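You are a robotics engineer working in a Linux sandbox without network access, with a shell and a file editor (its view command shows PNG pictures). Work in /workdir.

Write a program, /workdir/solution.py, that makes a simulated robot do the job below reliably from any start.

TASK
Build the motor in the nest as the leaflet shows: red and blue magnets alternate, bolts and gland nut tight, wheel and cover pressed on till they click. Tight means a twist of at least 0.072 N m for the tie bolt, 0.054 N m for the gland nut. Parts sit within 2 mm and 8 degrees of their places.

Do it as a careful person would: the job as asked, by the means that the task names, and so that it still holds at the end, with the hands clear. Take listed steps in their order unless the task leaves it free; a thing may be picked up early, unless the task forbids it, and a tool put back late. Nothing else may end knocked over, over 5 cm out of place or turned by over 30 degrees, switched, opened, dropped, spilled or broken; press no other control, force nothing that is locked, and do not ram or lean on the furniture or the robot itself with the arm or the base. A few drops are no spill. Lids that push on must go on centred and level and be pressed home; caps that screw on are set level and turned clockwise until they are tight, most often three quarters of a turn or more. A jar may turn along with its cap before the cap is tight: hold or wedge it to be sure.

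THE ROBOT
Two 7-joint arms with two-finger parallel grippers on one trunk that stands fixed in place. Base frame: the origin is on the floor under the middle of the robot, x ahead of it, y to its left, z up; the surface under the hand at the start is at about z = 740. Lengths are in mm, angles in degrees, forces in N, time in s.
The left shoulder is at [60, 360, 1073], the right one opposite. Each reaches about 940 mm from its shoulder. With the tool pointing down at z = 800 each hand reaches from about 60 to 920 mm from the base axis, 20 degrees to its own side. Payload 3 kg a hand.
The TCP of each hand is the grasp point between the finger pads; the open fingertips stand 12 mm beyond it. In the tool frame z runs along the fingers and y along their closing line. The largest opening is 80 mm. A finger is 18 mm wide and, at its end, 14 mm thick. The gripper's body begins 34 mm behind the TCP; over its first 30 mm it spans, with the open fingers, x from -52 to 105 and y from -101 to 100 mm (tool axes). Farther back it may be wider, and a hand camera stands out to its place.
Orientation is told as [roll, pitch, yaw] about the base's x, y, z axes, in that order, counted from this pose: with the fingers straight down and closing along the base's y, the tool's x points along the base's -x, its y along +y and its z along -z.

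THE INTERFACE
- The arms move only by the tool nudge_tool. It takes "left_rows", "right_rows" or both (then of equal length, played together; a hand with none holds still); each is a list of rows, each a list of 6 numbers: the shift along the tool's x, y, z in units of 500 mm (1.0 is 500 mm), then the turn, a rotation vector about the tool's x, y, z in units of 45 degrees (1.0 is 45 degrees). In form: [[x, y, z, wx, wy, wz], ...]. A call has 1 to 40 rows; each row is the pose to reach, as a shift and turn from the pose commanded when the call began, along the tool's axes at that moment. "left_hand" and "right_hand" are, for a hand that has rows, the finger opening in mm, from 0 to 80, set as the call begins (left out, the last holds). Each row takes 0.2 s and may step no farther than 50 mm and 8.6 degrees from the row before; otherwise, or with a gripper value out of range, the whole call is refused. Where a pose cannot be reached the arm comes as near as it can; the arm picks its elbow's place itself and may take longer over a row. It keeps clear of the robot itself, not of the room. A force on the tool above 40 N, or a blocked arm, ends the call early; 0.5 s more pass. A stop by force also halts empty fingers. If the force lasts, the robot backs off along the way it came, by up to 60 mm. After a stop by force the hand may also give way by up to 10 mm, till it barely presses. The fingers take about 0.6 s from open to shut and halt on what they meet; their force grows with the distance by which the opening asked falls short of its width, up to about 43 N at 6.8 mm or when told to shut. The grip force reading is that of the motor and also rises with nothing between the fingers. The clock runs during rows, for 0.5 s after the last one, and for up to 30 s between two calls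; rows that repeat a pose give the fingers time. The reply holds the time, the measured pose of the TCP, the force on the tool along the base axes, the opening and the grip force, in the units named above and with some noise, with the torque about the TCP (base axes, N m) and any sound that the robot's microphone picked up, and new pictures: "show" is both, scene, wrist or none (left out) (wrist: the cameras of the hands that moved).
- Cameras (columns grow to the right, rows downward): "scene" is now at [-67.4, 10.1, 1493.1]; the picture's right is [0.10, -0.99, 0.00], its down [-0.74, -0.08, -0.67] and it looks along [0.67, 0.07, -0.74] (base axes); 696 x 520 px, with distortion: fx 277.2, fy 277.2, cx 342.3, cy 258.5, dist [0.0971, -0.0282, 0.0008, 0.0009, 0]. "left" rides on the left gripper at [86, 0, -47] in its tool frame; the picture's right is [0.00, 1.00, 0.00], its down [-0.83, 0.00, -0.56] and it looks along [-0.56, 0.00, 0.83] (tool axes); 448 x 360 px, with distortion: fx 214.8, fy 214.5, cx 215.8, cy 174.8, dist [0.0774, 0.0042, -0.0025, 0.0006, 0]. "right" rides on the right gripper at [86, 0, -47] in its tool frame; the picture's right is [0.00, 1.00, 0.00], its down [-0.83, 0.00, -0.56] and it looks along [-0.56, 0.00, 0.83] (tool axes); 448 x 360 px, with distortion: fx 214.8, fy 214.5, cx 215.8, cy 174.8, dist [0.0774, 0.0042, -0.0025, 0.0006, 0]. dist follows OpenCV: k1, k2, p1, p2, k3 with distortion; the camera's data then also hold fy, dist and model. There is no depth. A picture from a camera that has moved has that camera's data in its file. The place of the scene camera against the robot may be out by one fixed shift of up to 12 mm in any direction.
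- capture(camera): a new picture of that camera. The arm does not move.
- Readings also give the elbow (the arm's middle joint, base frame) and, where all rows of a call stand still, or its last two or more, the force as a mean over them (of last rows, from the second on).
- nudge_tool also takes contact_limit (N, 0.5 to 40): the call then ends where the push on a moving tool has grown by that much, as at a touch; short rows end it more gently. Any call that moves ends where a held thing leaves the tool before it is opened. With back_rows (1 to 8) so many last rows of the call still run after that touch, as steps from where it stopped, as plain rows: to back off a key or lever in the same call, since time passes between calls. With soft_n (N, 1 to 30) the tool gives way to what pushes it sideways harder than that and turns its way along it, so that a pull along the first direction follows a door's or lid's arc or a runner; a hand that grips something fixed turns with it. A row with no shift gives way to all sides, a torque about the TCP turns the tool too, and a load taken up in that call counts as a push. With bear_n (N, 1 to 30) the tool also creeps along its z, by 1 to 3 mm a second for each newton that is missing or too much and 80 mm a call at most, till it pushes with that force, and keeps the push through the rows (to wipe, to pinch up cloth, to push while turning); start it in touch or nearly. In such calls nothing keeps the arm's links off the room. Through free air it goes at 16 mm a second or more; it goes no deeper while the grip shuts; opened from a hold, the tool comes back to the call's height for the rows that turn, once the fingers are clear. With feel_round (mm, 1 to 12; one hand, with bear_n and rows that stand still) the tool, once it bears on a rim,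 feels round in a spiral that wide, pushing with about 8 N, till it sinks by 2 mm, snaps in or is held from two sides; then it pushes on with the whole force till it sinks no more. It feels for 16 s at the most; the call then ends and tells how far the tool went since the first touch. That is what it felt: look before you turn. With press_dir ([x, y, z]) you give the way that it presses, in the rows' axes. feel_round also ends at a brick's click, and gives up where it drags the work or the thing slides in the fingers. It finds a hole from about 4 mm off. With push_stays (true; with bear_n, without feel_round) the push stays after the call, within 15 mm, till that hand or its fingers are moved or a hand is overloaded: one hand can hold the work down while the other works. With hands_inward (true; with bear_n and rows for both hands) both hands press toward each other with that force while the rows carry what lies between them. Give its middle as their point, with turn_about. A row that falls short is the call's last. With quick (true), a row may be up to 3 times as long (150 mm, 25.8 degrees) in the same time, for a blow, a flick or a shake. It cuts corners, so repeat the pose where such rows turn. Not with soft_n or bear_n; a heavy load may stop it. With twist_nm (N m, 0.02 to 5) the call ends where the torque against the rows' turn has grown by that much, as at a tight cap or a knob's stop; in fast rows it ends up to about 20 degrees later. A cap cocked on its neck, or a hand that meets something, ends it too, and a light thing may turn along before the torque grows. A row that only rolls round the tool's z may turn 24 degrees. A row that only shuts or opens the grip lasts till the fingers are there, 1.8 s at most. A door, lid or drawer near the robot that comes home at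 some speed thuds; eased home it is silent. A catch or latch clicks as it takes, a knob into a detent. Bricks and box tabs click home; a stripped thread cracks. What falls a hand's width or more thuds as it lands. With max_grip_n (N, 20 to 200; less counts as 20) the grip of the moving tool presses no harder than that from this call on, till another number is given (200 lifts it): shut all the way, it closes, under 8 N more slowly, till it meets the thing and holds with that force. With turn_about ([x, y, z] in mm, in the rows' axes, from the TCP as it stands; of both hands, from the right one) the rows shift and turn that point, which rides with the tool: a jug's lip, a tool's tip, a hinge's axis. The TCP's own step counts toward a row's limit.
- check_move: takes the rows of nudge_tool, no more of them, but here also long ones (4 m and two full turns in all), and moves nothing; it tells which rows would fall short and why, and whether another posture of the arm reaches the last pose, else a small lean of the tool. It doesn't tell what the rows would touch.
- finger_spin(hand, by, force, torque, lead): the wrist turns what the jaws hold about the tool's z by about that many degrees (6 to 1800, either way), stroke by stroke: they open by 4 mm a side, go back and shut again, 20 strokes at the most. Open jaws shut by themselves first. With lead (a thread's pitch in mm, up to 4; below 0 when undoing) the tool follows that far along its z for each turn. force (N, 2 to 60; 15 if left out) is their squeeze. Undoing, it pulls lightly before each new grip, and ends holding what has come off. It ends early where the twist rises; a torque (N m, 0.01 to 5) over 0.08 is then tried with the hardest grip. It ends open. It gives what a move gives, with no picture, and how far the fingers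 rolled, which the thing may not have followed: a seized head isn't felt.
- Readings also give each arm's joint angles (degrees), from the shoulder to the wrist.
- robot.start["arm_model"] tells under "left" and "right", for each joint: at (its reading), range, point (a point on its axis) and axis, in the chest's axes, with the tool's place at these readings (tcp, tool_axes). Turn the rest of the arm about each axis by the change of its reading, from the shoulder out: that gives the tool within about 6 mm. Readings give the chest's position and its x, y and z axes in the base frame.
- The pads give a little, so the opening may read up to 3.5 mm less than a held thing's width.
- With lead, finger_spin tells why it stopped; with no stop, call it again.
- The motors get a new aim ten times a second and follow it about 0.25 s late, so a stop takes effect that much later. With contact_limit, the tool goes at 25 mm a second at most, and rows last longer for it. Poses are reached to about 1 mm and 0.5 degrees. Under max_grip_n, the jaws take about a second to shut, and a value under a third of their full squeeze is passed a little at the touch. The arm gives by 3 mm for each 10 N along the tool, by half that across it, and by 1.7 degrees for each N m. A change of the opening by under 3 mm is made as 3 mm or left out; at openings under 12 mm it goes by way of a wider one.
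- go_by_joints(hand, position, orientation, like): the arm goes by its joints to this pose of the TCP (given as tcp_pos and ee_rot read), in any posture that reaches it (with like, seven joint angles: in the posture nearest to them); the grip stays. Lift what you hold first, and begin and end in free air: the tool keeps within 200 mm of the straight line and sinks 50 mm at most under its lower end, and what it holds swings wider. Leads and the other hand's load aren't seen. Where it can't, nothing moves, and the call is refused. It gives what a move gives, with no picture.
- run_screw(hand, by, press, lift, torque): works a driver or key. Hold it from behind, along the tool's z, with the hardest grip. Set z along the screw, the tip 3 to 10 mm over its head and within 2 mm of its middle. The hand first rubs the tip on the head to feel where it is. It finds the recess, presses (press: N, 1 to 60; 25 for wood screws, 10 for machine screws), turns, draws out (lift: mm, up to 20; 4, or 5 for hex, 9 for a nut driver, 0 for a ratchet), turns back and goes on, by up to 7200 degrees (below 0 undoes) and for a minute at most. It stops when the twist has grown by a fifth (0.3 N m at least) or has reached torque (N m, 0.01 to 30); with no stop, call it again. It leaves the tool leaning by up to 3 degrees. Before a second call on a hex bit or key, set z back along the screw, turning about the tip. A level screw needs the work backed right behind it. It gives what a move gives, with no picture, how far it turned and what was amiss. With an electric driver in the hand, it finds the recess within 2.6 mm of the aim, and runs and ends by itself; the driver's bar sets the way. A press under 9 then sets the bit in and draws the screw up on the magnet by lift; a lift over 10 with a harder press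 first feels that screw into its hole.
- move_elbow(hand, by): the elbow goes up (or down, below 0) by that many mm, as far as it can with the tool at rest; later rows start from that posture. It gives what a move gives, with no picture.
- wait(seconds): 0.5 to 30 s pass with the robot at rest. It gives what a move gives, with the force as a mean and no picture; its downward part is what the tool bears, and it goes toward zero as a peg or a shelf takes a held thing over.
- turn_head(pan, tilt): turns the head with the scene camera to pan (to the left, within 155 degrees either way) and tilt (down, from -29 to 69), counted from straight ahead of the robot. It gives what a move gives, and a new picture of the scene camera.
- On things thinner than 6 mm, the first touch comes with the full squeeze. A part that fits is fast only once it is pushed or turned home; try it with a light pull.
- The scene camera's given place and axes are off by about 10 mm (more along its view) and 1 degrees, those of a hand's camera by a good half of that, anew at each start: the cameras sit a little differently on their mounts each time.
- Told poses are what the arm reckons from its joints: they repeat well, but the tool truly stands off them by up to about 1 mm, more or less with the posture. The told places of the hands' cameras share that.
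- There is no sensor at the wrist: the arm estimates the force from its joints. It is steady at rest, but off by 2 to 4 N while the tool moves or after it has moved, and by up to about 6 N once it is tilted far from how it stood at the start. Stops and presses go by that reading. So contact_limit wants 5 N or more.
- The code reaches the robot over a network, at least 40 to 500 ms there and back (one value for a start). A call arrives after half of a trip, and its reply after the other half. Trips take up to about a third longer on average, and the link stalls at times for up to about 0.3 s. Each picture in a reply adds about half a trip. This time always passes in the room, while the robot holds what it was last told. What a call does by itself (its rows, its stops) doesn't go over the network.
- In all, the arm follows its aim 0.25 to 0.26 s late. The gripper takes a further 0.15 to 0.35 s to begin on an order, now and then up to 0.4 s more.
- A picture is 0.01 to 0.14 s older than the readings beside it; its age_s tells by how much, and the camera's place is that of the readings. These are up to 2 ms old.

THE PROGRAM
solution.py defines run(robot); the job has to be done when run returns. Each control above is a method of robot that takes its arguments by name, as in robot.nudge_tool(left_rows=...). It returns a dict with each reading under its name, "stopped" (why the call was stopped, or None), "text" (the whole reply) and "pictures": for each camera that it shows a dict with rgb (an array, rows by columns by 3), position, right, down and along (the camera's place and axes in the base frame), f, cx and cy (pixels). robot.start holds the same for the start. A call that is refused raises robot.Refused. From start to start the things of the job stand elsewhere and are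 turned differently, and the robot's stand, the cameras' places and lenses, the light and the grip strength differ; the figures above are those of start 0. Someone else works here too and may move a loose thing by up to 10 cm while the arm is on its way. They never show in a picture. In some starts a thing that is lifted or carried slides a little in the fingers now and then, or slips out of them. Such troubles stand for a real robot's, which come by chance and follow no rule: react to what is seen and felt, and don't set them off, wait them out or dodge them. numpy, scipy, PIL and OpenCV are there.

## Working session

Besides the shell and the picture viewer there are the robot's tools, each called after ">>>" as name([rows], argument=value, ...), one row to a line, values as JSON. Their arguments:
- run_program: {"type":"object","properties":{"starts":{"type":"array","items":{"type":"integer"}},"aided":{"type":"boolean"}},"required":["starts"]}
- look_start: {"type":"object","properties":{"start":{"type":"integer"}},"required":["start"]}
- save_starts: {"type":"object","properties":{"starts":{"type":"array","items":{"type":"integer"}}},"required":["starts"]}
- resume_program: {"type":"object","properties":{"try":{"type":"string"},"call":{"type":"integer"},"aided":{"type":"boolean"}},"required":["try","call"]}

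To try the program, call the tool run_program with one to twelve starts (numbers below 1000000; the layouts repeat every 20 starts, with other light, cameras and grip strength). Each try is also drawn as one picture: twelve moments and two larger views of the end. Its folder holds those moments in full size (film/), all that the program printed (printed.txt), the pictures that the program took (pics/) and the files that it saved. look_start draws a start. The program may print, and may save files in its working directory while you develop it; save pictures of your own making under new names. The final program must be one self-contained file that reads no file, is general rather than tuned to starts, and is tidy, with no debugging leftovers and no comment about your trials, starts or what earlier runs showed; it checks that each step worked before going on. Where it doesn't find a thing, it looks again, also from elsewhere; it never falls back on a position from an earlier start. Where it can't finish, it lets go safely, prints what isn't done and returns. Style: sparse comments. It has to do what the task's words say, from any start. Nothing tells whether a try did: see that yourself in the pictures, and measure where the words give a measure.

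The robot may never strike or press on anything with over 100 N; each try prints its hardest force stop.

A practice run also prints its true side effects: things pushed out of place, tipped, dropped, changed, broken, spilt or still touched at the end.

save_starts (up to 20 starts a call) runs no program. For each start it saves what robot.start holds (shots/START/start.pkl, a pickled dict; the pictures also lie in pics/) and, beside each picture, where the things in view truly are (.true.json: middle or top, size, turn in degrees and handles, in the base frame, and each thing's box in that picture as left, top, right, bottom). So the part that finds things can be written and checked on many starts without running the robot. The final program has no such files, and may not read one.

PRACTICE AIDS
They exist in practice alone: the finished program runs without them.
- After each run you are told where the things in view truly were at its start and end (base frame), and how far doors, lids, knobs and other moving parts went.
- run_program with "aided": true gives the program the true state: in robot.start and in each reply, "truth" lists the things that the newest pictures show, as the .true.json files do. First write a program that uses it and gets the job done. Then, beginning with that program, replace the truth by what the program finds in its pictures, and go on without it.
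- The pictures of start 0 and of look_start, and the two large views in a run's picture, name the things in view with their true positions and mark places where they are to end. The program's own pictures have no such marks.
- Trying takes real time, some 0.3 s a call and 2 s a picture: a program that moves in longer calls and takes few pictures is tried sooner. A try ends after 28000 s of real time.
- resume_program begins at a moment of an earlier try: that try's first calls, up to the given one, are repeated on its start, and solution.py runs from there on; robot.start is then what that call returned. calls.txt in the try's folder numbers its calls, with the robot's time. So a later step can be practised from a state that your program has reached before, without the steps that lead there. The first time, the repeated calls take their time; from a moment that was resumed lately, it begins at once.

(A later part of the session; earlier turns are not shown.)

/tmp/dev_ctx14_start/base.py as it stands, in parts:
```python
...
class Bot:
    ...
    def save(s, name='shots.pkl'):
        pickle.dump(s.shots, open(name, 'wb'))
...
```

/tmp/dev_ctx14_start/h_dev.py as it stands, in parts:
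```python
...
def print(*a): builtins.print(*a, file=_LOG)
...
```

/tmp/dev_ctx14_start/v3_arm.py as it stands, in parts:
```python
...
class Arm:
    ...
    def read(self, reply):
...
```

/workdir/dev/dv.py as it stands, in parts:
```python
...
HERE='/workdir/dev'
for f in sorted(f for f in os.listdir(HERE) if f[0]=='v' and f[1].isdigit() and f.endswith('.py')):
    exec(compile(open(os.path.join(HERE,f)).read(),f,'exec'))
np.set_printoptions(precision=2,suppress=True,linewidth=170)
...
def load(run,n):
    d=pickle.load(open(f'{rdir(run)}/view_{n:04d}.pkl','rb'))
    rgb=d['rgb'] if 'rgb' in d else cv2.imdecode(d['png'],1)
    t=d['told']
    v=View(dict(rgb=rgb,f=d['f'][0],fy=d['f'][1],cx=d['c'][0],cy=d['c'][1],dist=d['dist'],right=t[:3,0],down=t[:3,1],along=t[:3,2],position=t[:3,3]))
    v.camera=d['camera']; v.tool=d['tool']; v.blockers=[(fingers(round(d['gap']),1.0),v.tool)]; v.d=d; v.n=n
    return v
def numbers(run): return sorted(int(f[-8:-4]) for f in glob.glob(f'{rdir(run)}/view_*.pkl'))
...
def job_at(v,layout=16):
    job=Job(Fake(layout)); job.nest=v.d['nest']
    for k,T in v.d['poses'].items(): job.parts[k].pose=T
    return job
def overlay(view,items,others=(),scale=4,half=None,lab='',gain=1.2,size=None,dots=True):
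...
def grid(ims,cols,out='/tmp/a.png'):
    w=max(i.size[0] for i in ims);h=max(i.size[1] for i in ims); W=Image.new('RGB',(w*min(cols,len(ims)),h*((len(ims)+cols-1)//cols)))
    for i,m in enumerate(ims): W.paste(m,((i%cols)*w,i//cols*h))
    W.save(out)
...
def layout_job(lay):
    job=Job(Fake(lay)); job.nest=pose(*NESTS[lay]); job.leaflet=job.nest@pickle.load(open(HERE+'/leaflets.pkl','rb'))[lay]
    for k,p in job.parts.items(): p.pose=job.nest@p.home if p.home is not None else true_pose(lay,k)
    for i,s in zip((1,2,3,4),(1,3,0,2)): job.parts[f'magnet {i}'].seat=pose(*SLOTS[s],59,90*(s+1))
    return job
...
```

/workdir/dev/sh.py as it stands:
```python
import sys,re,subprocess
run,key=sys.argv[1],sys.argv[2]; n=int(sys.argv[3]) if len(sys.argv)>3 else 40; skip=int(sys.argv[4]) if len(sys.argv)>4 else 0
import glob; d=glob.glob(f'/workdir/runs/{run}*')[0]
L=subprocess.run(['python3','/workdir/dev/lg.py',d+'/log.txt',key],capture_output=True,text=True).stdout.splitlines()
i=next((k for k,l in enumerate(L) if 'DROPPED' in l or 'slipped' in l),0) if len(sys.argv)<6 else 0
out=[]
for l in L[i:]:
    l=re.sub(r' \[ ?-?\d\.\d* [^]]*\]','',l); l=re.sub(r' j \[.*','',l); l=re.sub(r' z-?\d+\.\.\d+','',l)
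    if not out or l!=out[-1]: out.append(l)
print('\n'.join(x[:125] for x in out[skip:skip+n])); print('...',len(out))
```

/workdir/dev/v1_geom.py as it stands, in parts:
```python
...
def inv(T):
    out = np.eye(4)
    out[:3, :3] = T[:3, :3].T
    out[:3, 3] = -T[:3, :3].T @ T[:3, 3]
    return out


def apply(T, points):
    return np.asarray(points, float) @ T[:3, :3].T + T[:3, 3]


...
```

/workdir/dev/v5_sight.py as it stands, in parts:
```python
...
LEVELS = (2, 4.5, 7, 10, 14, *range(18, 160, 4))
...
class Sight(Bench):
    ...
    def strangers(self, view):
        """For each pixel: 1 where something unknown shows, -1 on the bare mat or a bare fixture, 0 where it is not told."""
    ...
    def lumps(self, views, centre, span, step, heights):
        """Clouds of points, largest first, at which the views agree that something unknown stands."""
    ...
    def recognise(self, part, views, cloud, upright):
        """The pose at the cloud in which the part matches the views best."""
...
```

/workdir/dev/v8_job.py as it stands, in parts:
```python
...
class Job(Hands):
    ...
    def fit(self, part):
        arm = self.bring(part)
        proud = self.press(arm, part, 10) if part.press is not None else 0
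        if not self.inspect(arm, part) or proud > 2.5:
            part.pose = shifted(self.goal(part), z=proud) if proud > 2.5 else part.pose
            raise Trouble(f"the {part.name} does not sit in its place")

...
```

View /tmp/a.png

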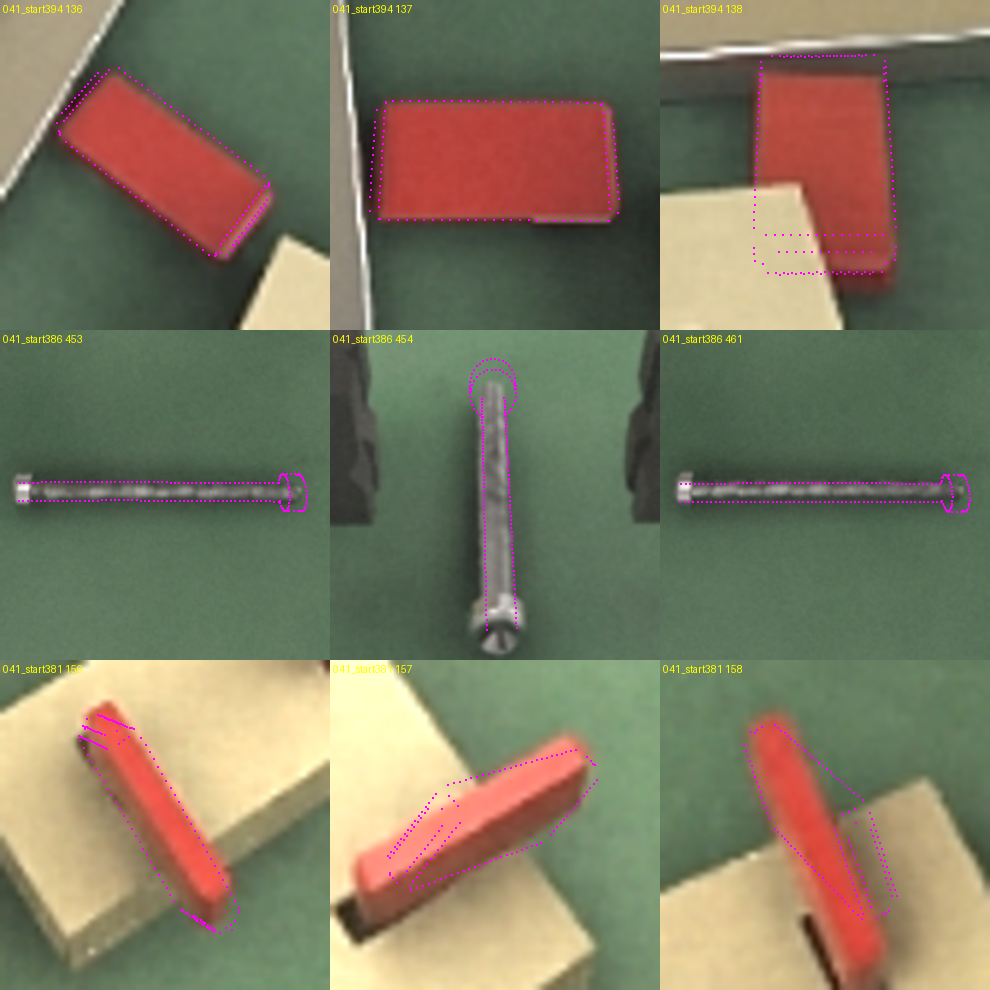

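```bash
cd /workdir/dev; cat /tmp/r.py; grep -n "^def \|^class \|    def " v1_geom.py v4_bench.py | cut -c1-150; sed -n '/^def scan/,/^def /p;/^def refine/,/^def /p;/^def settle/,$p' v1_geom.py
```

```text
exec(open('/workdir/dev/dv.py').read())
import re,sys
K=kit(); cases=[]
for d in sorted(glob.glob('/workdir/runs/'+sys.argv[1])):
    run=os.path.basename(d); rec=[]
    for l in open(d+'/log.txt'):
        m=re.search(r'recognise v(\d+) (\d+) ([\d.]+) \((.*?),(.*?),(.*?) y(.*?) t(.*?)\)(?: TRUE\[(-?\d+), (-?\d+), (-?\d+)\] z.* t(\d+))?',l)
        if m: rec.append(m)
        f=re.search(r'FOUND (.*?) \(',l)
        if f:
            cases+=[(run,f.group(1),m) for m in rec[:1] if m.group(9)]; rec=[]
cases=[c for c in cases if re.search(sys.argv[2],c[0]+' '+c[1])]
part_i,parts_n=(int(sys.argv[3]),int(sys.argv[4])) if len(sys.argv)>3 else (0,1)
for run,name,m in cases[part_i::parts_n]:
    n=int(m.group(1)); vs=[load(run,k) for k in [x for x in numbers(run) if x>=n][:3]]
    job=job_at(vs[0],0); p=job.parts[name]; p.pose=None; true=np.array([float(m.group(k)) for k in (9,10,11)]); c=apply(job.nest,true)
    clouds=job.lumps(vs,c,90,2.5,LEVELS)
    if not clouds: print(run[-3:],name,'no cloud'); continue
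    cloud=max(clouds,key=lambda near: np.exp(-np.linalg.norm(near-c,axis=1)/15).sum()); t0=time.time()
    f=job.recognise(p,vs,cloud,False); P=inv(job.nest)@f.pose; t,tt=tilt_of(P),float(m.group(12))
    dt=min(abs(t-tt),abs(180-t-tt) if p.flips or p.shape is BOARD else 999); e=np.linalg.norm(apply(P,p.shape.middle)-true)
    print('BAD' if dt>8 or e>(45 if name=='driver' else 6) or f.score<.28 else 'ok ',run[:3],run[-3:],n,name,len(cloud),f'{f.score:.2f} (was {m.group(3)} t{m.group(8)})',fmt(P),'true',true,tt,f'{time.time()-t0:.0f}s',flush=True)
v1_geom.py:14:def pose(x=0.0, y=0.0, z=0.0, yaw=0.0, roll=0.0, pitch=0.0):
v1_geom.py:21:def twist(v):
v1_geom.py:29:def untwist(T):
v1_geom.py:33:def inv(T):
v1_geom.py:40:def apply(T, points):
v1_geom.py:44:def shifted(T, x=0.0, y=0.0, z=0.0):
v1_geom.py:50:def wrap(angle, period=360.0):
v1_geom.py:54:def unit(v):
v1_geom.py:58:def square_to(v, axis):
v1_geom.py:63:def spread(poses, points):
v1_geom.py:69:def about(point, turn):
v1_geom.py:74:def yaw_of(T):
v1_geom.py:78:def tilt_of(T):
v1_geom.py:82:def apart(A, B):
v1_geom.py:92:class Disc:
v1_geom.py:93:    def __init__(self, r, x=0.0, y=0.0):
v1_geom.py:98:    def outside(self, q):
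v1_geom.py:101:    def rim(self, step):
v1_geom.py:107:    def sides(self, eye):
v1_geom.py:116:class Poly:
v1_geom.py:119:    def __init__(self, corners):
v1_geom.py:127:    def outside(self, q):
v1_geom.py:130:    def rim(self, step):
v1_geom.py:140:    def sides(self, eye):
v1_geom.py:147:def box(a, b, x=0.0, y=0.0, cut=0.0):
v1_geom.py:156:def rounded(a, r):
v1_geom.py:162:def corners(d):
v1_geom.py:166:def hull(points):
v1_geom.py:170:class Slab:
v1_geom.py:173:    def __init__(self, outline, z0, z1, show="", holes=()):
v1_geom.py:178:    def distance(self, q):
v1_geom.py:181:    def hides(self, points, eye, grow):
v1_geom.py:200:class Shape:
v1_geom.py:203:    def __init__(self, *slabs, marks=(), under=(), step=1.2):
v1_geom.py:220:    def distance(self, q):
v1_geom.py:224:    def skin(self, step):
v1_geom.py:237:    def hides(self, points, eye, grow):
v1_geom.py:240:    def edges(self, eye):
v1_geom.py:258:class View:
v1_geom.py:261:    def __init__(self, picture, fix=np.eye(4), shift=0.0):
v1_geom.py:279:    def correct(self, fix, shift):
v1_geom.py:283:    def pixels(self, q):
v1_geom.py:293:    def project(self, points):
v1_geom.py:296:    def colours(self, points, others, image):
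v1_geom.py:301:    def on_level(self, uv, z):
v1_geom.py:307:    def within(self, uv, border=3):
v1_geom.py:310:    def outline(self, things, grow=0):
v1_geom.py:323:    def bare(self):
v1_geom.py:328:    def contrast(self, shape, T, shifts):
v1_geom.py:335:    def field(self, blur):
v1_geom.py:346:def sample(image, uv):
v1_geom.py:354:def unhidden(points, eye, things):
v1_geom.py:366:def visible_edges(view, shape, Q, others):
v1_geom.py:376:def nearest_edges(view, uv, n, window):
v1_geom.py:396:class Fit:
v1_geom.py:397:    def __init__(self, x, score, count):
v1_geom.py:401:def refine(views, shape, place, x0, sigma, others=(), windows=(4, 3, 2, 1.5, 1.5), start=None, slack=0.3):
v1_geom.py:438:def lattice(span, step, heights=(0.0,)):
v1_geom.py:443:def scan(views, shape, poses, shifts, others=(), blur=1.2, most=140, silhouette=0.0):
v1_geom.py:464:def settle(views, shape, T, sigma, others=(), **options):
v1_geom.py:468:    def moved(x):
v4_bench.py:5:class Bench:
v4_bench.py:8:    def __init__(self, robot):
v4_bench.py:14:    def other(self, arm):
v4_bench.py:17:    def things(self, *without):
v4_bench.py:21:    def props(self):
v4_bench.py:24:    def around(self, point, *without):
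v4_bench.py:27:    def goal(self, part):
v4_bench.py:38:    def rise(self, points, side, above, *without):
v4_bench.py:55:    def bulk(self, arm, poses, gap):
v4_bench.py:62:    def route(self, arm, T, gap):
v4_bench.py:93:    def travel(self, arm, T, gap=None, **options):
v4_bench.py:105:    def clear_first(self, arm, rows, gap):
v4_bench.py:113:    def stand_back(self):
v4_bench.py:118:    def send_home(self, arm):
v4_bench.py:130:    def look(self, arm, T, gap=None):
v4_bench.py:134:    def viewpoint(self, arm, point, facing, height=115.0, slant=22.0, *without):
v4_bench.py:150:    def sideways(self, arm, T):
def refine(views, shape, place, x0, sigma, others=(), windows=(4, 3, 2, 1.5, 1.5), start=None, slack=0.3):
    """Fits the numbers x, where place(x, view) is the shape's pose in the camera's frame, to the pictures' edges.

    x0 and sigma are the prior; each curve may also grow or shrink by about slack mm."""
    x0, sigma = np.array(x0, float), np.array(sigma, float)
    x = x0.copy() if start is None else np.array(start, float)
    m, curves = len(x), len(shape.rims) + len(shape.slabs)
    grown = np.zeros(curves)
    prior = np.r_[1 / sigma ** 2, np.full(curves, 1 / slack ** 2)]
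    for window in windows:
        rows = []
        for view in views:
            Q = place(x, view)
            P, N, ids, _, n = visible_edges(view, shape, Q, others)
            if len(P) < 4:
                continue
            P = P + N * grown[ids, None]
            uv = view.pixels(apply(Q, P))
            J = np.zeros((len(P), m + curves))
            for k in range(m):
                moved = view.pixels(apply(place(x + 0.01 * np.eye(m)[k], view), P))
                J[:, k] = ((moved - uv) * n).sum(1) / 0.01
            J[np.arange(len(P)), m + ids] = ((view.pixels(apply(Q, P + 0.01 * N)) - uv) * n).sum(1) / 0.01
            rows.append((J, *nearest_edges(view, uv, n, window)))
        if not rows:
            return Fit(x, 0.0, 0)
        J, r, w = (np.concatenate(c) for c in zip(*rows))
        step = np.zeros(m + curves)
        for scale in (0.6, 0.4, 0.3):
            weight = w / (1 + ((r - J @ step) / (scale * window)) ** 2) ** 2
            H = J.T @ (J * weight[:, None]) + np.diag(prior)
            step = np.linalg.solve(H, J.T @ (weight * r) - prior * np.r_[x - x0, grown])
        x, grown = x + step[:m], grown + step[m:]
    score = float(np.mean(w * np.exp(-0.5 * ((r - J @ step) / 0.7) ** 2)))
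    return Fit(x, score, len(r))


def lattice(span, step, heights=(0.0,)):
def scan(views, shape, poses, shifts, others=(), blur=1.2, most=140, silhouette=0.0):
    """For each pose the shift at which the shape's edges, and with that weight its silhouette on the mat, match the
    pictures best: [(score, pose)], best first."""
    found = []
    for T in poses:
        total, weight = 0.0, 1e-6
        for view in views:
            back = inv(view.camera)
            P, _, _, _, n = visible_edges(view, shape, back @ T, others)
            if len(P) < 12:
                continue
            pick = np.linspace(0, len(P) - 1, min(most, len(P))).astype(int)
            uv = view.pixels(apply(back @ T, P[pick])[None] + (shifts @ back[:3, :3].T)[:, None])
            along = np.c_[n[pick, 0] ** 2 - n[pick, 1] ** 2, 2 * n[pick, 0] * n[pick, 1]]
            match = ((sample(view.field(blur), uv) * along).sum(-1) * view.within(uv, 1)).mean(1)
            total = total + len(P) * (match + (silhouette and silhouette * view.contrast(shape, T, shifts)))
            weight += len(P)
        found.append((float(np.max(total) / weight), shifted(T, *shifts[np.argmax(total)])))
    return sorted(found, key=lambda f: -f[0])


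def settle(views, shape, T, sigma, others=(), **options):
def settle(views, shape, T, sigma, others=(), **options):
    """The shape's pose near T as the pictures show it; sigma is the doubt in shift and turn about its middle."""
    middle = apply(T, shape.middle)

    def moved(x):
        return shifted(about(middle, x[3:]) @ T, *x[:3])

    fit = refine(views, shape, lambda x, view: inv(view.camera) @ moved(x), np.zeros(6), sigma, others, **options)
    fit.pose = moved(fit.x)
    return fit
```

```bash
cd /workdir/dev; sed -n 200,395p v1_geom.py; sed -n 5,54p v4_bench.py
```

```text
class Shape:
    """A thing made of slabs, with further marks (outline, z) on its faces; those in under show only from below."""

    def __init__(self, *slabs, marks=(), under=(), step=1.2):
        self.slabs, self.step, self.unders = slabs, step, len(under)
        rims = [*under, *marks]
        for s in slabs:
            rims += [(s.outline, z) for key, z in (("t", s.z1), ("b", s.z0)) if key in s.show]
            rims += [(hole, s.z1) for hole, low, high in s.holes if "h" in s.show and low < s.z1 < high]
        self.rims = []
        for outline, z in rims:
            p, out = outline.rim(step)
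            zero = np.zeros(len(p))
            self.rims.append((np.c_[p, zero + z], np.c_[-out[:, 1], out[:, 0], zero], np.c_[out, zero]))
        self.points = np.vstack([s.points for s in slabs])
        self.height = self.points[:, 2].max()
        self.middle = (self.points.min(0) + self.points.max(0)) / 2
        self.core = np.average([s.points.mean(0) for s in slabs], 0, [(s.outline.r + 2) ** 2 * (s.z1 - s.z0 + 1) for s in slabs])
        self.radius = np.linalg.norm(self.points - self.middle, axis=1).max()

    def distance(self, q):
        return np.min([s.distance(q) for s in self.slabs], 0)

    @functools.lru_cache(None)
    def skin(self, step):
        """Points on the surface, about that far apart."""
        points = []
        for s in self.slabs:
            rim = s.outline.rim(step)[0]
            rim = np.vstack([rim, s.outline.p]) if isinstance(s.outline, Poly) else rim
            face = lattice(s.outline.r, step)[:, :2] + s.outline.c
            face = face[s.outline.outside(face) < -1]
            points += [(*p, z) for z in np.linspace(s.z0, s.z1, int((s.z1 - s.z0) / step) + 2) for p in rim]
            points += [(*p, z) for z in (s.z0, s.z1) for p in face]
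        points = np.array(points)
        return points[self.distance(points) > -0.5]

    def hides(self, points, eye, grow):
        return np.any([s.hides(points, eye, grow) for s in self.slabs], 0)

    def edges(self, eye):
        """Points, tangents, outward normals and curve numbers of the edges seen from eye."""
        curves = list(self.rims)
        for s in self.slabs:
            if "s" in s.show:
                p, out = s.outline.sides(eye)
                z = np.arange(s.z0 + 1, s.z1 - 0.5, 1.5 * self.step)
                n = len(p) * len(z)
                curves.append((np.c_[np.repeat(p, len(z), 0), np.tile(z, len(p))], np.tile([0, 0, 1.0], (n, 1)),
                               np.c_[np.repeat(out, len(z), 0), np.zeros(n)]))
        ids = np.concatenate([np.full(len(c[0]), i) for i, c in enumerate(curves)])
        P, T, N = (np.vstack([c[k] for c in curves]) for k in range(3))
        seen = ~self.hides(P, eye, -0.25) & ((ids >= self.unders) | (eye[2] < 0))
        return P[seen], T[seen], N[seen], ids[seen]


# ---------------------------------------------------------------- pictures

class View:
    """One picture; told is the camera's pose as reported, camera the corrected one."""

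    def __init__(self, picture, fix=np.eye(4), shift=0.0):
        self.rgb = picture["rgb"]
        self.image = self.rgb.astype(np.float32)
        self.f = np.array([picture["f"], picture.get("fy", picture["f"])])
        self.c = np.array([picture["cx"], picture["cy"]])
        self.dist = np.array(picture.get("dist", np.zeros(5)), float)
        self.told = np.eye(4)
        axes = np.array([picture["right"], picture["down"], picture["along"]]).T
        self.told[:3, :3] = Rotation.from_matrix(axes).as_matrix()
        self.told[:3, 3] = np.add(picture["position"], shift)
        self.camera, self.blockers = self.told @ fix, []
        self.size = np.array(self.rgb.shape[1::-1])
        self._fields = {}
        grey = self.image.mean(2)
        soft = np.log(cv2.GaussianBlur(self.image, (0, 0), 0.7) + 4)
        self.tint = soft[..., ::2] - soft[..., 1:2]
        self.noise = max(0.4, 1.48 * np.median(np.abs(cv2.Laplacian(grey, cv2.CV_32F))) / 3.0)

    def correct(self, fix, shift):
        self.told = shifted(self.told, *shift)
        self.camera, self.blockers = self.told @ fix, [(shape, shifted(T, *shift)) for shape, T in self.blockers]

    def pixels(self, q):
        """Pixels of points given in the camera's frame."""
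        depth = np.maximum(q[..., 2], 1e-3)
        x, y = np.clip(q[..., 0] / depth, -1.9, 1.9), np.clip(q[..., 1] / depth, -1.9, 1.9)
        k1, k2, p1, p2, k3 = self.dist
        r2 = np.minimum(x * x + y * y, 2.6)
        g = 1 + r2 * (k1 + r2 * (k2 + r2 * k3))
        return np.stack([x * g + 2 * p1 * x * y + p2 * (r2 + 2 * x * x),
                         y * g + p1 * (r2 + 2 * y * y) + 2 * p2 * x * y], -1) * self.f + self.c

    def project(self, points):
        return self.pixels(apply(inv(self.camera), points))

    def colours(self, points, others, image):
        """What the image holds at those of the points that show."""
        uv = self.project(points)
        return sample(image, uv[self.within(uv) & unhidden(points, self.camera[:3, 3], (*others, *self.blockers))])

    def on_level(self, uv, z):
        K = np.array([[self.f[0], 0, self.c[0]], [0, self.f[1], self.c[1]], [0, 0, 1]])
        n = cv2.undistortPoints(np.asarray(uv, float).reshape(-1, 1, 2), K, self.dist).reshape(-1, 2)
        rays = np.c_[n, np.ones(len(n))] @ self.camera[:3, :3].T
        return self.camera[:3, 3] + rays * (z - self.camera[2, 3]) / np.minimum(rays[:, 2:], -1e-3)

    def within(self, uv, border=3):
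        return ((uv >= border) & (uv <= self.size - 1 - border)).all(-1)

    def outline(self, things, grow=0):
        """Mask of the pixels that these (shape, pose) cover, grown by that many pixels."""
        mask = np.zeros(self.rgb.shape[:2], np.uint8)
        for shape, T in things:
            for slab in shape.slabs:
                q = apply(inv(self.camera) @ T, np.vstack([slab.points, (slab.points + np.roll(slab.points, 1, 0)) / 2]))
                if (q[:, 2] > 5).sum() > 2:
                    uv = np.round(8 * self.pixels(q[q[:, 2] > 5])).astype(np.int32)
                    cv2.fillConvexPoly(mask, cv2.convexHull(uv), 1, shift=3)
        brush = np.ones((2 * abs(grow) + 1,) * 2, np.uint8)
        return (cv2.dilate if grow > 0 else cv2.erode)(mask, brush) > 0

    def bare(self):
        """Near 1 where a pixel has the mat's colour, else 0."""
        mat = np.median(self.tint[self.tint[..., 0] < np.percentile(self.tint[..., 0], 25)], 0)
        return np.clip(1.7 - np.linalg.norm(self.tint - mat, axis=2) / 0.1, 0, 1)

    def contrast(self, shape, T, shifts):
        """For each shift, how much more of the mat shows round the shape's silhouette than in it."""
        inner, outer = (self.outline([(shape, T)], grow) for grow in (0, 3))
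        moves = self.project(apply(T, shape.middle) + shifts) - self.project(apply(T, shape.middle))
        outside, inside = (sample(self.bare, np.argwhere(mask)[::2, ::-1] + moves[:, None]).mean(1) for mask in (outer & ~inner, inner))
        return outside - inside

    def field(self, blur):
        """Edge strength by direction, as a vector at twice the edge's angle, of length below 1."""
        if blur not in self._fields:
            soft = cv2.GaussianBlur(self.image, (0, 0), blur)
            gx, gy = (cv2.Sobel(soft, cv2.CV_32F, *d, ksize=3) / 8 for d in ((1, 0), (0, 1)))
            xx, yy, xy = (gx * gx).mean(2), (gy * gy).mean(2), (gx * gy).mean(2)
            level = (0.03 * soft.mean(2) + 1.0) / np.hypot(blur, 1.0) + 0.7 * self.noise / blur ** 2
            self._fields[blur] = np.dstack([xx - yy, 2 * xy]) / (xx + yy + level ** 2)[..., None]
        return self._fields[blur]


def sample(image, uv):
    n = uv.size // 2
    flat = np.zeros((n // 256 + 1, 256, 2), np.float32)
    flat.reshape(-1, 2)[:n] = uv.reshape(-1, 2)
    out = cv2.remap(image, flat, None, cv2.INTER_LINEAR, borderMode=cv2.BORDER_REPLICATE)
    return out.reshape(-1, *image.shape[2:])[:n].reshape(uv.shape[:-1] + image.shape[2:])


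def unhidden(points, eye, things):
    """Which points none of the things (shape, pose) hides from the eye."""
    seen = np.ones(len(points), bool)
    for shape, T in things:
        back = inv(T)
        q, e = apply(back, points), apply(back, eye)
        near = np.linalg.norm(np.cross(shape.middle - e, unit(q - e)), axis=1) < shape.radius + 1
        if near.any():
            seen[near] &= ~shape.hides(q[near], e, 0.6)
    return seen


def visible_edges(view, shape, Q, others):
    """The edges that show with the shape at Q (camera frame): points, outward normals, curves, pixels, pixel normals."""
    P, T, N, ids = shape.edges(inv(Q)[:3, 3])
    uv = view.pixels(apply(Q, P))
    d = view.pixels(apply(Q, P + 0.1 * T)) - uv
    n = np.c_[d[:, 1], -d[:, 0]] / (np.linalg.norm(d, axis=1)[:, None] + 1e-9)
    keep = view.within(uv) & unhidden(apply(view.camera @ Q, P), view.camera[:3, 3], (*others, *view.blockers))
    return P[keep], N[keep], ids[keep], uv[keep], n[keep]


def nearest_edges(view, uv, n, window):
    """Offset along n to the best edge within the window, and a weight from its contrast."""
    steps = np.arange(-window - 1.5, window + 1.51, 0.5)
    t = np.c_[-n[:, 1], n[:, 0]]
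    line = uv[:, None] + steps[None, :, None] * n[:, None]
    profile = sum(sample(view.image, line + k * t[:, None]) for k in (-1.2, -0.4, 0.4, 1.2)) / 4
    slope = (profile[:, 4:] + 2 * profile[:, 3:-1] - 2 * profile[:, 1:-3] - profile[:, :-4]) / 4
    g = np.sqrt((slope ** 2).mean(2))
    at = steps[3:-3]
    mid = g[:, 1:-1]
    peaks = np.where((mid >= g[:, :-2]) & (mid >= g[:, 2:]), mid, 0)
    k = (np.sqrt(peaks) * np.exp(-0.5 * (at / (0.7 * window)) ** 2)).argmax(1)
    i = np.arange(len(k))
    a, b, c = g[i, k], g[i, k + 1], g[i, k + 2]
    offset = at[k] + 0.25 * (a - c) / np.minimum(a - 2 * b + c, -1e-6)
    level = 0.035 * profile.mean((1, 2)) + 0.8 * view.noise + 0.5
    strength = peaks[i, k] ** 2
    return np.clip(offset, -window - 1, window + 1), strength / (strength + level ** 2)


class Bench:
    """What is known to stand where, and moves that keep clear of it."""

    def __init__(self, robot):
        self.robot = robot
        self.arms = [Arm(robot, "left"), Arm(robot, "right")]
        self.parts = kit()
        self.nest = self.leaflet = None

    def other(self, arm):
        return self.arms[arm is self.arms[0]]

    def things(self, *without):
        return [(shape, self.nest) for shape in FIXTURES] + [
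            (p.shape, p.pose) for p in self.parts.values() if p.pose is not None and p not in without]

    def props(self):
        return [(PROPS, self.nest), (LEAFLET, self.nest @ pose(180) if self.leaflet is None else self.leaflet)]

    def around(self, point, *without):
        return [(shape, T) for shape, T in self.things(*without) if shape.distance(apply(inv(T), point)) < 130]

    def goal(self, part):
        """Where the part belongs, judged from the part that it goes onto."""
        T = self.nest @ part.seat
        if part.onto:
            base = self.parts[part.onto]
            seat = self.nest @ base.seat
            turn = yaw_of(inv(seat) @ base.pose)
            B = base.pose @ pose(yaw=-turn + (wrap(turn, base.period) if base.period else 0))
            T = shifted(B, z=seat[2, 3] - B[2, 3]) @ inv(base.seat) @ part.seat
        return T

    def rise(self, points, side, above, *without):
        """How far each set of points has to rise to clear all things by these margins."""
        x, y, z = np.moveaxis(points, -1, 0)
        need = TABLE + above - z
        low, high = points.min((0, 1)), points.max((0, 1))
        for shape, T in self.things(*without) + self.props() + [(WALLS, self.nest)]:
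            for slab in shape.slabs:
                corners = apply(T, slab.points)
                a, b = corners.min(0) - side, corners.max(0) + (side, side, above)
                if (b < low).any() or (a[:2] > high[:2]).any():
                    continue
                near = (z < b[2]) & (x > a[0]) & (x < b[0]) & (y > a[1]) & (y < b[1])
                if near.any():
                    near[near] = hull(corners).outside(points[near]) < side
                    need[near] = np.maximum(need[near], b[2] - z[near])
        return need.max(-1)
```

```bash
cd /workdir/dev; cat > /tmp/q.py <<'E'
import sys
src=open('/workdir/dev/dv.py').read().replace("exec(compile(open(os.path.join(HERE,f)).read(),f,'exec'))","exec(compile(open(os.path.join(HERE,f)).read().replace('''        best = max(fits, key=lambda fit: fit.score)\n        told''','''        globals()['FITS']=fits; globals()['FOUND']=found\n        best = max(fits, key=lambda fit: fit.score)\n        told'''),f,'exec'))")
exec(src)
run,n,name=sys.argv[1],int(sys.argv[2]),sys.argv[3]; true=np.array(eval(sys.argv[4]),float)
vs=[load(run,k) for k in [x for x in numbers(run) if x>=n][:3]]
job=job_at(vs[0],0); p=job.parts[name]; p.pose=None; c=apply(job.nest,true)
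clouds=job.lumps(vs,c,90,2.5,LEVELS); cloud=max(clouds,key=lambda near: np.exp(-np.linalg.norm(near-c,axis=1)/15).sum())
print(len(cloud),apply(inv(job.nest),cloud.mean(0)),apply(inv(job.nest),cloud).min(0),apply(inv(job.nest),cloud).max(0))
f=job.recognise(p,vs,cloud,False)
for g in FITS: P=inv(job.nest)@g.pose; print(round(g.score,2),g.count,apply(P,p.shape.middle),P[:3,2],P[:3,0])
ims=[overlay(v,[(p.shape,f.pose)],size=330) for v in vs]
for v in vs:
    m=job.strangers(v); w=load(run,v.n); w.image=np.stack([(m>0)*200,(m==0)*100,(m<0)*60],2).astype(float); ims.append(overlay(w,[(p.shape,f.pose)],size=330))
grid(ims,3)
E
OMP_NUM_THREADS=1 python3 /tmp/q.py 041_start386 449 'bolt 2' '(-180,-98,3)'; cp /tmp/a.png /tmp/a1.png;  OMP_NUM_THREADS=1 python3 /tmp/q.py 041_start381 156 'magnet 1' '(-61,-115,22)'; cp /tmp/a.png /tmp/a2.png; OMP_NUM_THREADS=1 python3 /tmp/q.py 041_start386 500 'bolt 4' '(95,-149,49)'; python3 -c "
from PIL import Image
a=[Image.open(f'/tmp/{x}.png') for x in ('a1','a2','a')]; W=Image.new('RGB',(990,1980)); [W.paste(m,(0,660*i)) for i,m in enumerate(a)]; W.resize((700,1400)).save('/tmp/a.png')"
```

```text
174 [-184.4   -95.2     6.35] [-210.01 -115.49    2.  ] [-152.49  -78.01   14.  ]
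0.56 543 [-180.38  -97.67    3.7 ] [-0.86  0.52  0.03] [-0.03  0.02 -1.  ]
0.56 547 [-180.4   -97.68    3.62] [-0.86  0.52  0.03] [-0.03  0.02 -1.  ]
0.52 546 [-179.94  -97.91    5.56] [ 0.86 -0.51 -0.03] [-0.03  0.02 -1.  ]
0.41 548 [-177.84  -98.93    3.56] [ 0.86 -0.52  0.03] [ 0.03 -0.02 -1.  ]
0.26 541 [-183.17  -94.67    3.4 ] [-0.75  0.66  0.03] [-0.02  0.02 -1.  ]
0.26 553 [-177.82  -98.8     3.41] [ 0.93 -0.36  0.03] [ 0.03 -0.01 -1.  ]
0.59 541 [-180.2   -97.71    5.01] [-0.86  0.51  0.01] [-0.01  0.   -1.  ]
0.59 541 [-180.2   -97.71    5.  ] [-0.86  0.51  0.01] [-0.01  0.   -1.  ]
0.47 546 [-180.    -97.86    5.4 ] [ 0.86 -0.51 -0.03] [-0.03  0.02 -1.  ]
0.47 546 [-178.12  -98.95    5.23] [ 0.86 -0.51 -0.02] [-0.02  0.01 -1.  ]
0.22 541 [-184.31  -95.43   14.42] [-0.8   0.47 -0.36] [ 0.31 -0.18 -0.93]
0.23 541 [-183.41  -94.76    3.05] [-0.76  0.64  0.05] [-0.03  0.03 -1.  ]
0.59 541 [-180.19  -97.71    5.04] [-0.86  0.51  0.01] [-0.01  0.   -1.  ]
0.47 546 [-178.1   -98.97    5.28] [ 0.86 -0.51 -0.03] [-0.02  0.01 -1.  ]
191 [ -61.76 -115.01   24.9 ] [ -76.   -120.01    7.  ] [ -46.   -112.49   38.  ]
0.31 319 [ -68.74 -114.58   14.87] [-0. -0.  1.] [ 1.   -0.03  0.  ]
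0.31 319 [ -68.76 -114.6    14.87] [-0. -0.  1.] [-1.    0.05 -0.  ]
0.32 318 [ -68.69 -114.54   14.88] [-0. -0.  1.] [ 1.   -0.01  0.  ]
0.03 183 [ -64.2  -108.47    6.  ] [-0.2  -0.98 -0.  ] [ 0.  0. -1.]
0.31 318 [ -68.63 -114.48   14.87] [-0. -0.  1.] [1.   0.02 0.  ]
0.22 324 [ -69.57 -112.55   14.79] [-0. -0.  1.] [0.89 0.45 0.  ]
0.38 381 [ -62.6  -113.77   25.51] [0.71 0.06 0.7 ] [ 0.7   0.02 -0.71]
0.33 405 [ -60.8  -114.96   22.58] [ 1.   -0.05  0.  ] [ 0.  0. -1.]
0.33 405 [ -60.8  -114.96   22.59] [-1.    0.05 -0.  ] [ 0.  0. -1.]
0.33 405 [ -60.78 -114.97   22.59] [ 1.   -0.05  0.01] [ 0.01  0.   -1.  ]
0.28 314 [ -68.09 -113.84   15.12] [-0.07 -0.06  1.  ] [ 1.   -0.01  0.07]
0.29 314 [ -68.12 -113.88   15.12] [-0.06 -0.05  1.  ] [-1.    0.02 -0.06]
0.36 377 [ -64.68 -115.17   21.27] [0.72 0.05 0.7 ] [-0.68  0.27  0.68]
0.36 377 [ -64.71 -115.15   21.3 ] [-0.72 -0.05 -0.7 ] [ 0.68 -0.27 -0.68]
4763 [ 153.81 -120.7    28.32] [ 132.5  -158.98    2.  ] [175.   -58.97 106.  ]
0.18 460 [ 146.31 -111.73    3.44] [-0.33 -0.94  0.03] [-0.01 -0.03 -1.  ]
0.18 477 [ 145.19 -114.99    3.47] [0.33 0.94 0.03] [ 0.01  0.03 -1.  ]
0.11 536 [ 148.47 -113.37    3.45] [-0.11 -0.99  0.03] [-0.   -0.03 -1.  ]
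0.1 456 [ 143.4  -114.78    3.45] [0.44 0.9  0.03] [ 0.01  0.03 -1.  ]
0.09 434 [ 146.61 -108.46    3.43] [-0.5  -0.87  0.03] [-0.02 -0.03 -1.  ]
0.09 513 [ 144.13 -117.13    3.43] [0.13 0.99 0.03] [ 0.    0.03 -1.  ]
-0.51 440 [ 146.11 -111.73   -2.23] [-0.33 -0.94  0.1 ] [-0.03 -0.1  -0.99]
0.11 483 [ 144.54 -116.87    4.58] [0.33 0.93 0.17] [ 0.05  0.16 -0.99]
0.09 478 [ 145.44 -114.38   14.6 ] [ 0.51  0.8  -0.32] [-0.16 -0.28 -0.95]
-0.14 512 [ 148.28 -113.02    1.5 ] [-0.12 -0.99 -0.08] [ 0.01  0.08 -1.  ]
0.1 541 [ 144.08 -113.95   28.54] [ 0.33  0.68 -0.66] [-0.33 -0.57 -0.75]
0.07 461 [ 143.21 -115.02    3.09] [0.43 0.9  0.11] [ 0.05  0.1  -0.99]
0.01 451 [ 146.68 -110.71    3.59] [-0.33 -0.94 -0.12] [ 0.04  0.12 -0.99]
-0.08 459 [ 147.36 -108.78    3.6 ] [0.32 0.92 0.21] [ 0.07  0.2  -0.98]
```

View /tmp/a.png

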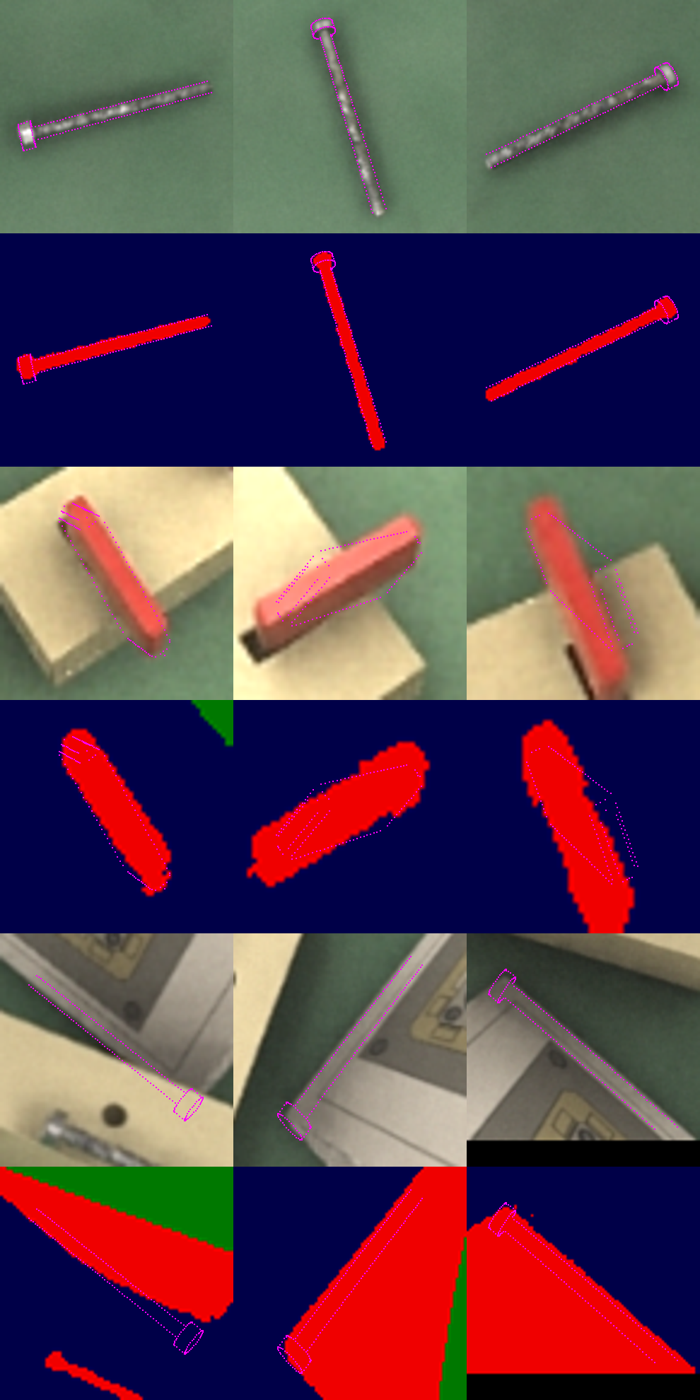

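```bash
cd /workdir/dev; cat > /tmp/c.py <<'E'
import sys,re
src=open('/workdir/dev/dv.py').read().replace("exec(compile(open(os.path.join(HERE,f)).read(),f,'exec'))","exec(compile(open(os.path.join(HERE,f)).read().replace('''        best = max(fits, key=lambda fit: fit.score)\n        told''','''        globals()['FITS']=fits; globals()['MASKS']=masks,blobs\n        best = max(fits, key=lambda fit: fit.score)\n        told'''),f,'exec'))")
exec(src)
LEAF=pickle.load(open(HERE+'/leaflets.pkl','rb'))
cases=[]
for d in sorted(glob.glob('/workdir/runs/041_*')+glob.glob('/workdir/runs/03[678]_*'),reverse=True):
    run=os.path.basename(d); rec=[]
    if not os.path.exists(d+'/log.txt'): continue
    for l in open(d+'/log.txt'):
        m=re.search(r'recognise v(\d+) (\d+) ([\d.]+) \((.*?),(.*?),(.*?) y(.*?) t(.*?)\)(?: TRUE\[(-?\d+), (-?\d+), (-?\d+)\] z.* t(\d+))?',l)
        if m: rec.append(m)
        f=re.search(r'FOUND (.*?) \(',l)
        if f:
            cases+=[(run,f.group(1),m) for m in rec[:1] if m.group(9) and not any(c[0]==run and c[1]==f.group(1) and c[2].group(9,10,11)==m.group(9,10,11) for c in cases)]; rec=[]
print(len(cases),flush=True)
os.makedirs('/tmp/cases',exist_ok=True)
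for run,name,m in cases[int(sys.argv[1])::int(sys.argv[2])]:
    n=int(m.group(1)); 
    try: vs=[load(run,k) for k in [x for x in numbers(run) if x>=n][:3]]
    except Exception: continue
    if len(vs)<3: continue
    job=job_at(vs[0],0); job.leaflet=job.nest@LEAF[int(run.split('start')[1])%20]; p=job.parts[name]; p.pose=None; true=np.array([float(m.group(k)) for k in (9,10,11)]); c=apply(job.nest,true)
    clouds=job.lumps(vs,c,90,2.5,LEVELS)
    if not clouds: continue
    cloud=max(clouds,key=lambda near: np.exp(-np.linalg.norm(near-c,axis=1)/15).sum())
    f=job.recognise(p,vs,cloud,False)
    pickle.dump(dict(run=run,name=name,n=n,true=true,tt=float(m.group(12)),fits=[(g.pose,g.score,g.count) for g in FITS],masks=MASKS,cloud=cloud,nest=job.nest),open(f'/tmp/cases/{run}_{n}.pkl','wb'))
E
for i in 0 1; do OMP_NUM_THREADS=1 nohup python3 /tmp/c.py $i 2 > /tmp/c$i.log 2>&1 & done; sleep 3; python3 sh.py 041_start386 '== screw_on' 40; echo; python3 sh.py 041_start393 '== click_on wheel' 24; echo; python3 sh.py 041_start393 '== screw_on' 24; cat /tmp/c0.log
```

```text
DROPPED gland nut row 4 of 26 at (37.4,-85.3,81.6 y-0.3 t0.3)
 recognise v846 920 0.49 (39.8,-85.8,0.0 y-0.0 t0.0) TRUE[40, -86, 8] y105 t0
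 FOUND gland nut (39.8,-85.8,0.0 y-0.0 t0.0) TRUE[40, -86, 8] y105 t0
 confirm v850 True 0.73 (39.8,-85.5,-0.2 y-0.0 t0.1) TRUE[40, -86, 8] y105 t0
 confirm v851 True 0.57 (39.8,-86.0,-0.4 y-0.0 t0.0) TRUE[40, -86, 8] y105 t0
 confirm v851 True 0.65 (39.7,-85.6,-0.1 y-0.0 t0.1) TRUE[40, -86, 8] y105 t0
 [853 ] row 2 (left): touch
the fingers were stopped short of the gland nut
... 8

DROPPED wheel row 3 of 18 at (24.4,-234.5,67.1 y0.1 t0.7)
 recognise v641 642 0.71 (25.2,-235.3,0.2 y-0.1 t0.2) TRUE[26, -237, 5] y24 t0
 FOUND wheel (25.2,-235.3,0.2 y-0.1 t0.2) TRUE[26, -237, 5] y24 t0
 confirm v646 True 0.79 (25.5,-235.3,-0.1 y-0.1 t0.4) TRUE[26, -237, 5] y24 t0
 confirm v647 True 0.79 (25.1,-234.6,-0.0 y-0.1 t0.5) TRUE[26, -237, 5] y24 t0
 confirm v647 True 0.76 (25.3,-235.3,0.5 y-0.1 t0.8) TRUE[26, -237, 5] y24 t0
 gripped right (-0.6,3.2,14.3 y100.0 t179.9) lean 1 cost 14 gap 22.0 j
 [652 ] row 3 (right): touch
 ASIDE (-129.7,-219.8,0.9 y-10.2 t0.2)
 confirm v655 True 0.81 (-130.2,-219.9,-0.1 y-10.1 t0.2) TRUE[-129, -222, 5] y13 t0
 confirm v656 True 0.74 (-128.9,-219.8,-0.0 y-10.1 t0.3) TRUE[-129, -222, 5] y13 t0
 confirm v656 True 0.75 (-129.9,-220.3,0.9 y-10.1 t0.4) TRUE[-129, -222, 5] y13 t0
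 gripped right (-0.3,-0.3,14.7 y45.0 t179.9) lean 0 cost 2 gap 22.4
 in hand v660 0.72 0 load (1.0,1.2,135.6 y-9.4 t0.4) TRUE[1, 0, 140] y14 t1
 [662 ] row 2 (right): touch
 lowered to 3.8 (0.5,0.0,122.8 y-8.9 t0.4) 
 sunk
 pressed 2.7
 inspect v674 True 0.75 | rival 0.78 (-0.2,0.3,123.2 y-9.0 t0.7) TRUE[0, -1, 127] y16 t0 | base (-0.1,0.1
the wheel has not clicked home
 confirm v677 True 0.85 (-0.4,-0.4,121.7 y-9.0 t0.3) TRUE[0, -1, 127] y16 t0
 confirm v678 True 0.54 (1.4,-0.1,121.9 y-9.0 t0.3) TRUE[0, -1, 127] y16 t0
 confirm v678 True 0.68 (0.0,0.3,123.0 y-9.0 t0.2) TRUE[0, -1, 127] y16 t0
 gripped left (0.1,-0.0,14.3 y-15.0 t180.0) lean 0 cost 3 gap 22.4
... 57

DROPPED gland nut row 3 of 26 at (6.5,95.2,69.2 y-0.3 t0.6)
 confirm v783 True 0.0 (-6.8,-6.3,122.6 y-9.0 t0.4) TRUE[0, -1, 127] y20 t1
 recognise v785 681 0.65 (5.2,95.0,0.0 y-0.1 t0.3) TRUE[5, 94, 8] y-33 t0
 FOUND gland nut (5.2,95.0,0.0 y-0.1 t0.3) TRUE[5, 94, 8] y-33 t0
 confirm v789 True 0.75 (5.3,94.9,0.0 y-0.1 t0.6) TRUE[5, 94, 8] y-33 t0
 confirm v791 True 0.73 (5.2,95.2,-0.1 y-0.1 t0.5) TRUE[5, 94, 8] y-33 t0
 confirm v791 True 0.67 (5.5,95.1,-0.2 y-0.0 t0.7) TRUE[5, 94, 8] y-33 t0
 gripped left (-0.1,0.3,14.5 y-75.0 t180.0) lean 1 cost 10 gap 22.0
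 in hand v795 0.7 0 load (-0.2,0.3,152.0 y45.0 t0.3) TRUE[0, -1, 160] y12 t1
 [797 ] row 2 (left): touch
 lowered to 5.1 (-0.3,0.5,142.1 y45.0 t0.0) 
 [800 ] the left went: [-1.1, 0.4, -0.2]
 MISSED
 in hand v803 0.74 0.75 load (-1.6,1.6,150.8 y44.8 t0.8) TRUE[-2, 1, 159] y14 t1
 [805 ] row 2 (left): touch
 lowered to 4.9 (-0.8,0.9,141.9 y44.8 t0.3) 
 [808 ] the left went: [-2.0, 0.0, 0.2]
 MISSED
 in hand v811 0.73 0.73 load (-2.3,0.6,149.5 y45.0 t0.5) TRUE[-3, 0, 158] y14 t1
 [813 ] row 2 (left): touch
 lowered to 5.1 (0.1,-0.8,142.1 y45.0 t0.4) 
 [816 ] the left went: [2.0, 0.1, -0.1]
 MISSED
 in hand v819 0.74 0.72 load (1.0,-0.9,151.3 y45.1 t0.2) TRUE[0, -2, 160] y15 t1
... 63
219
```

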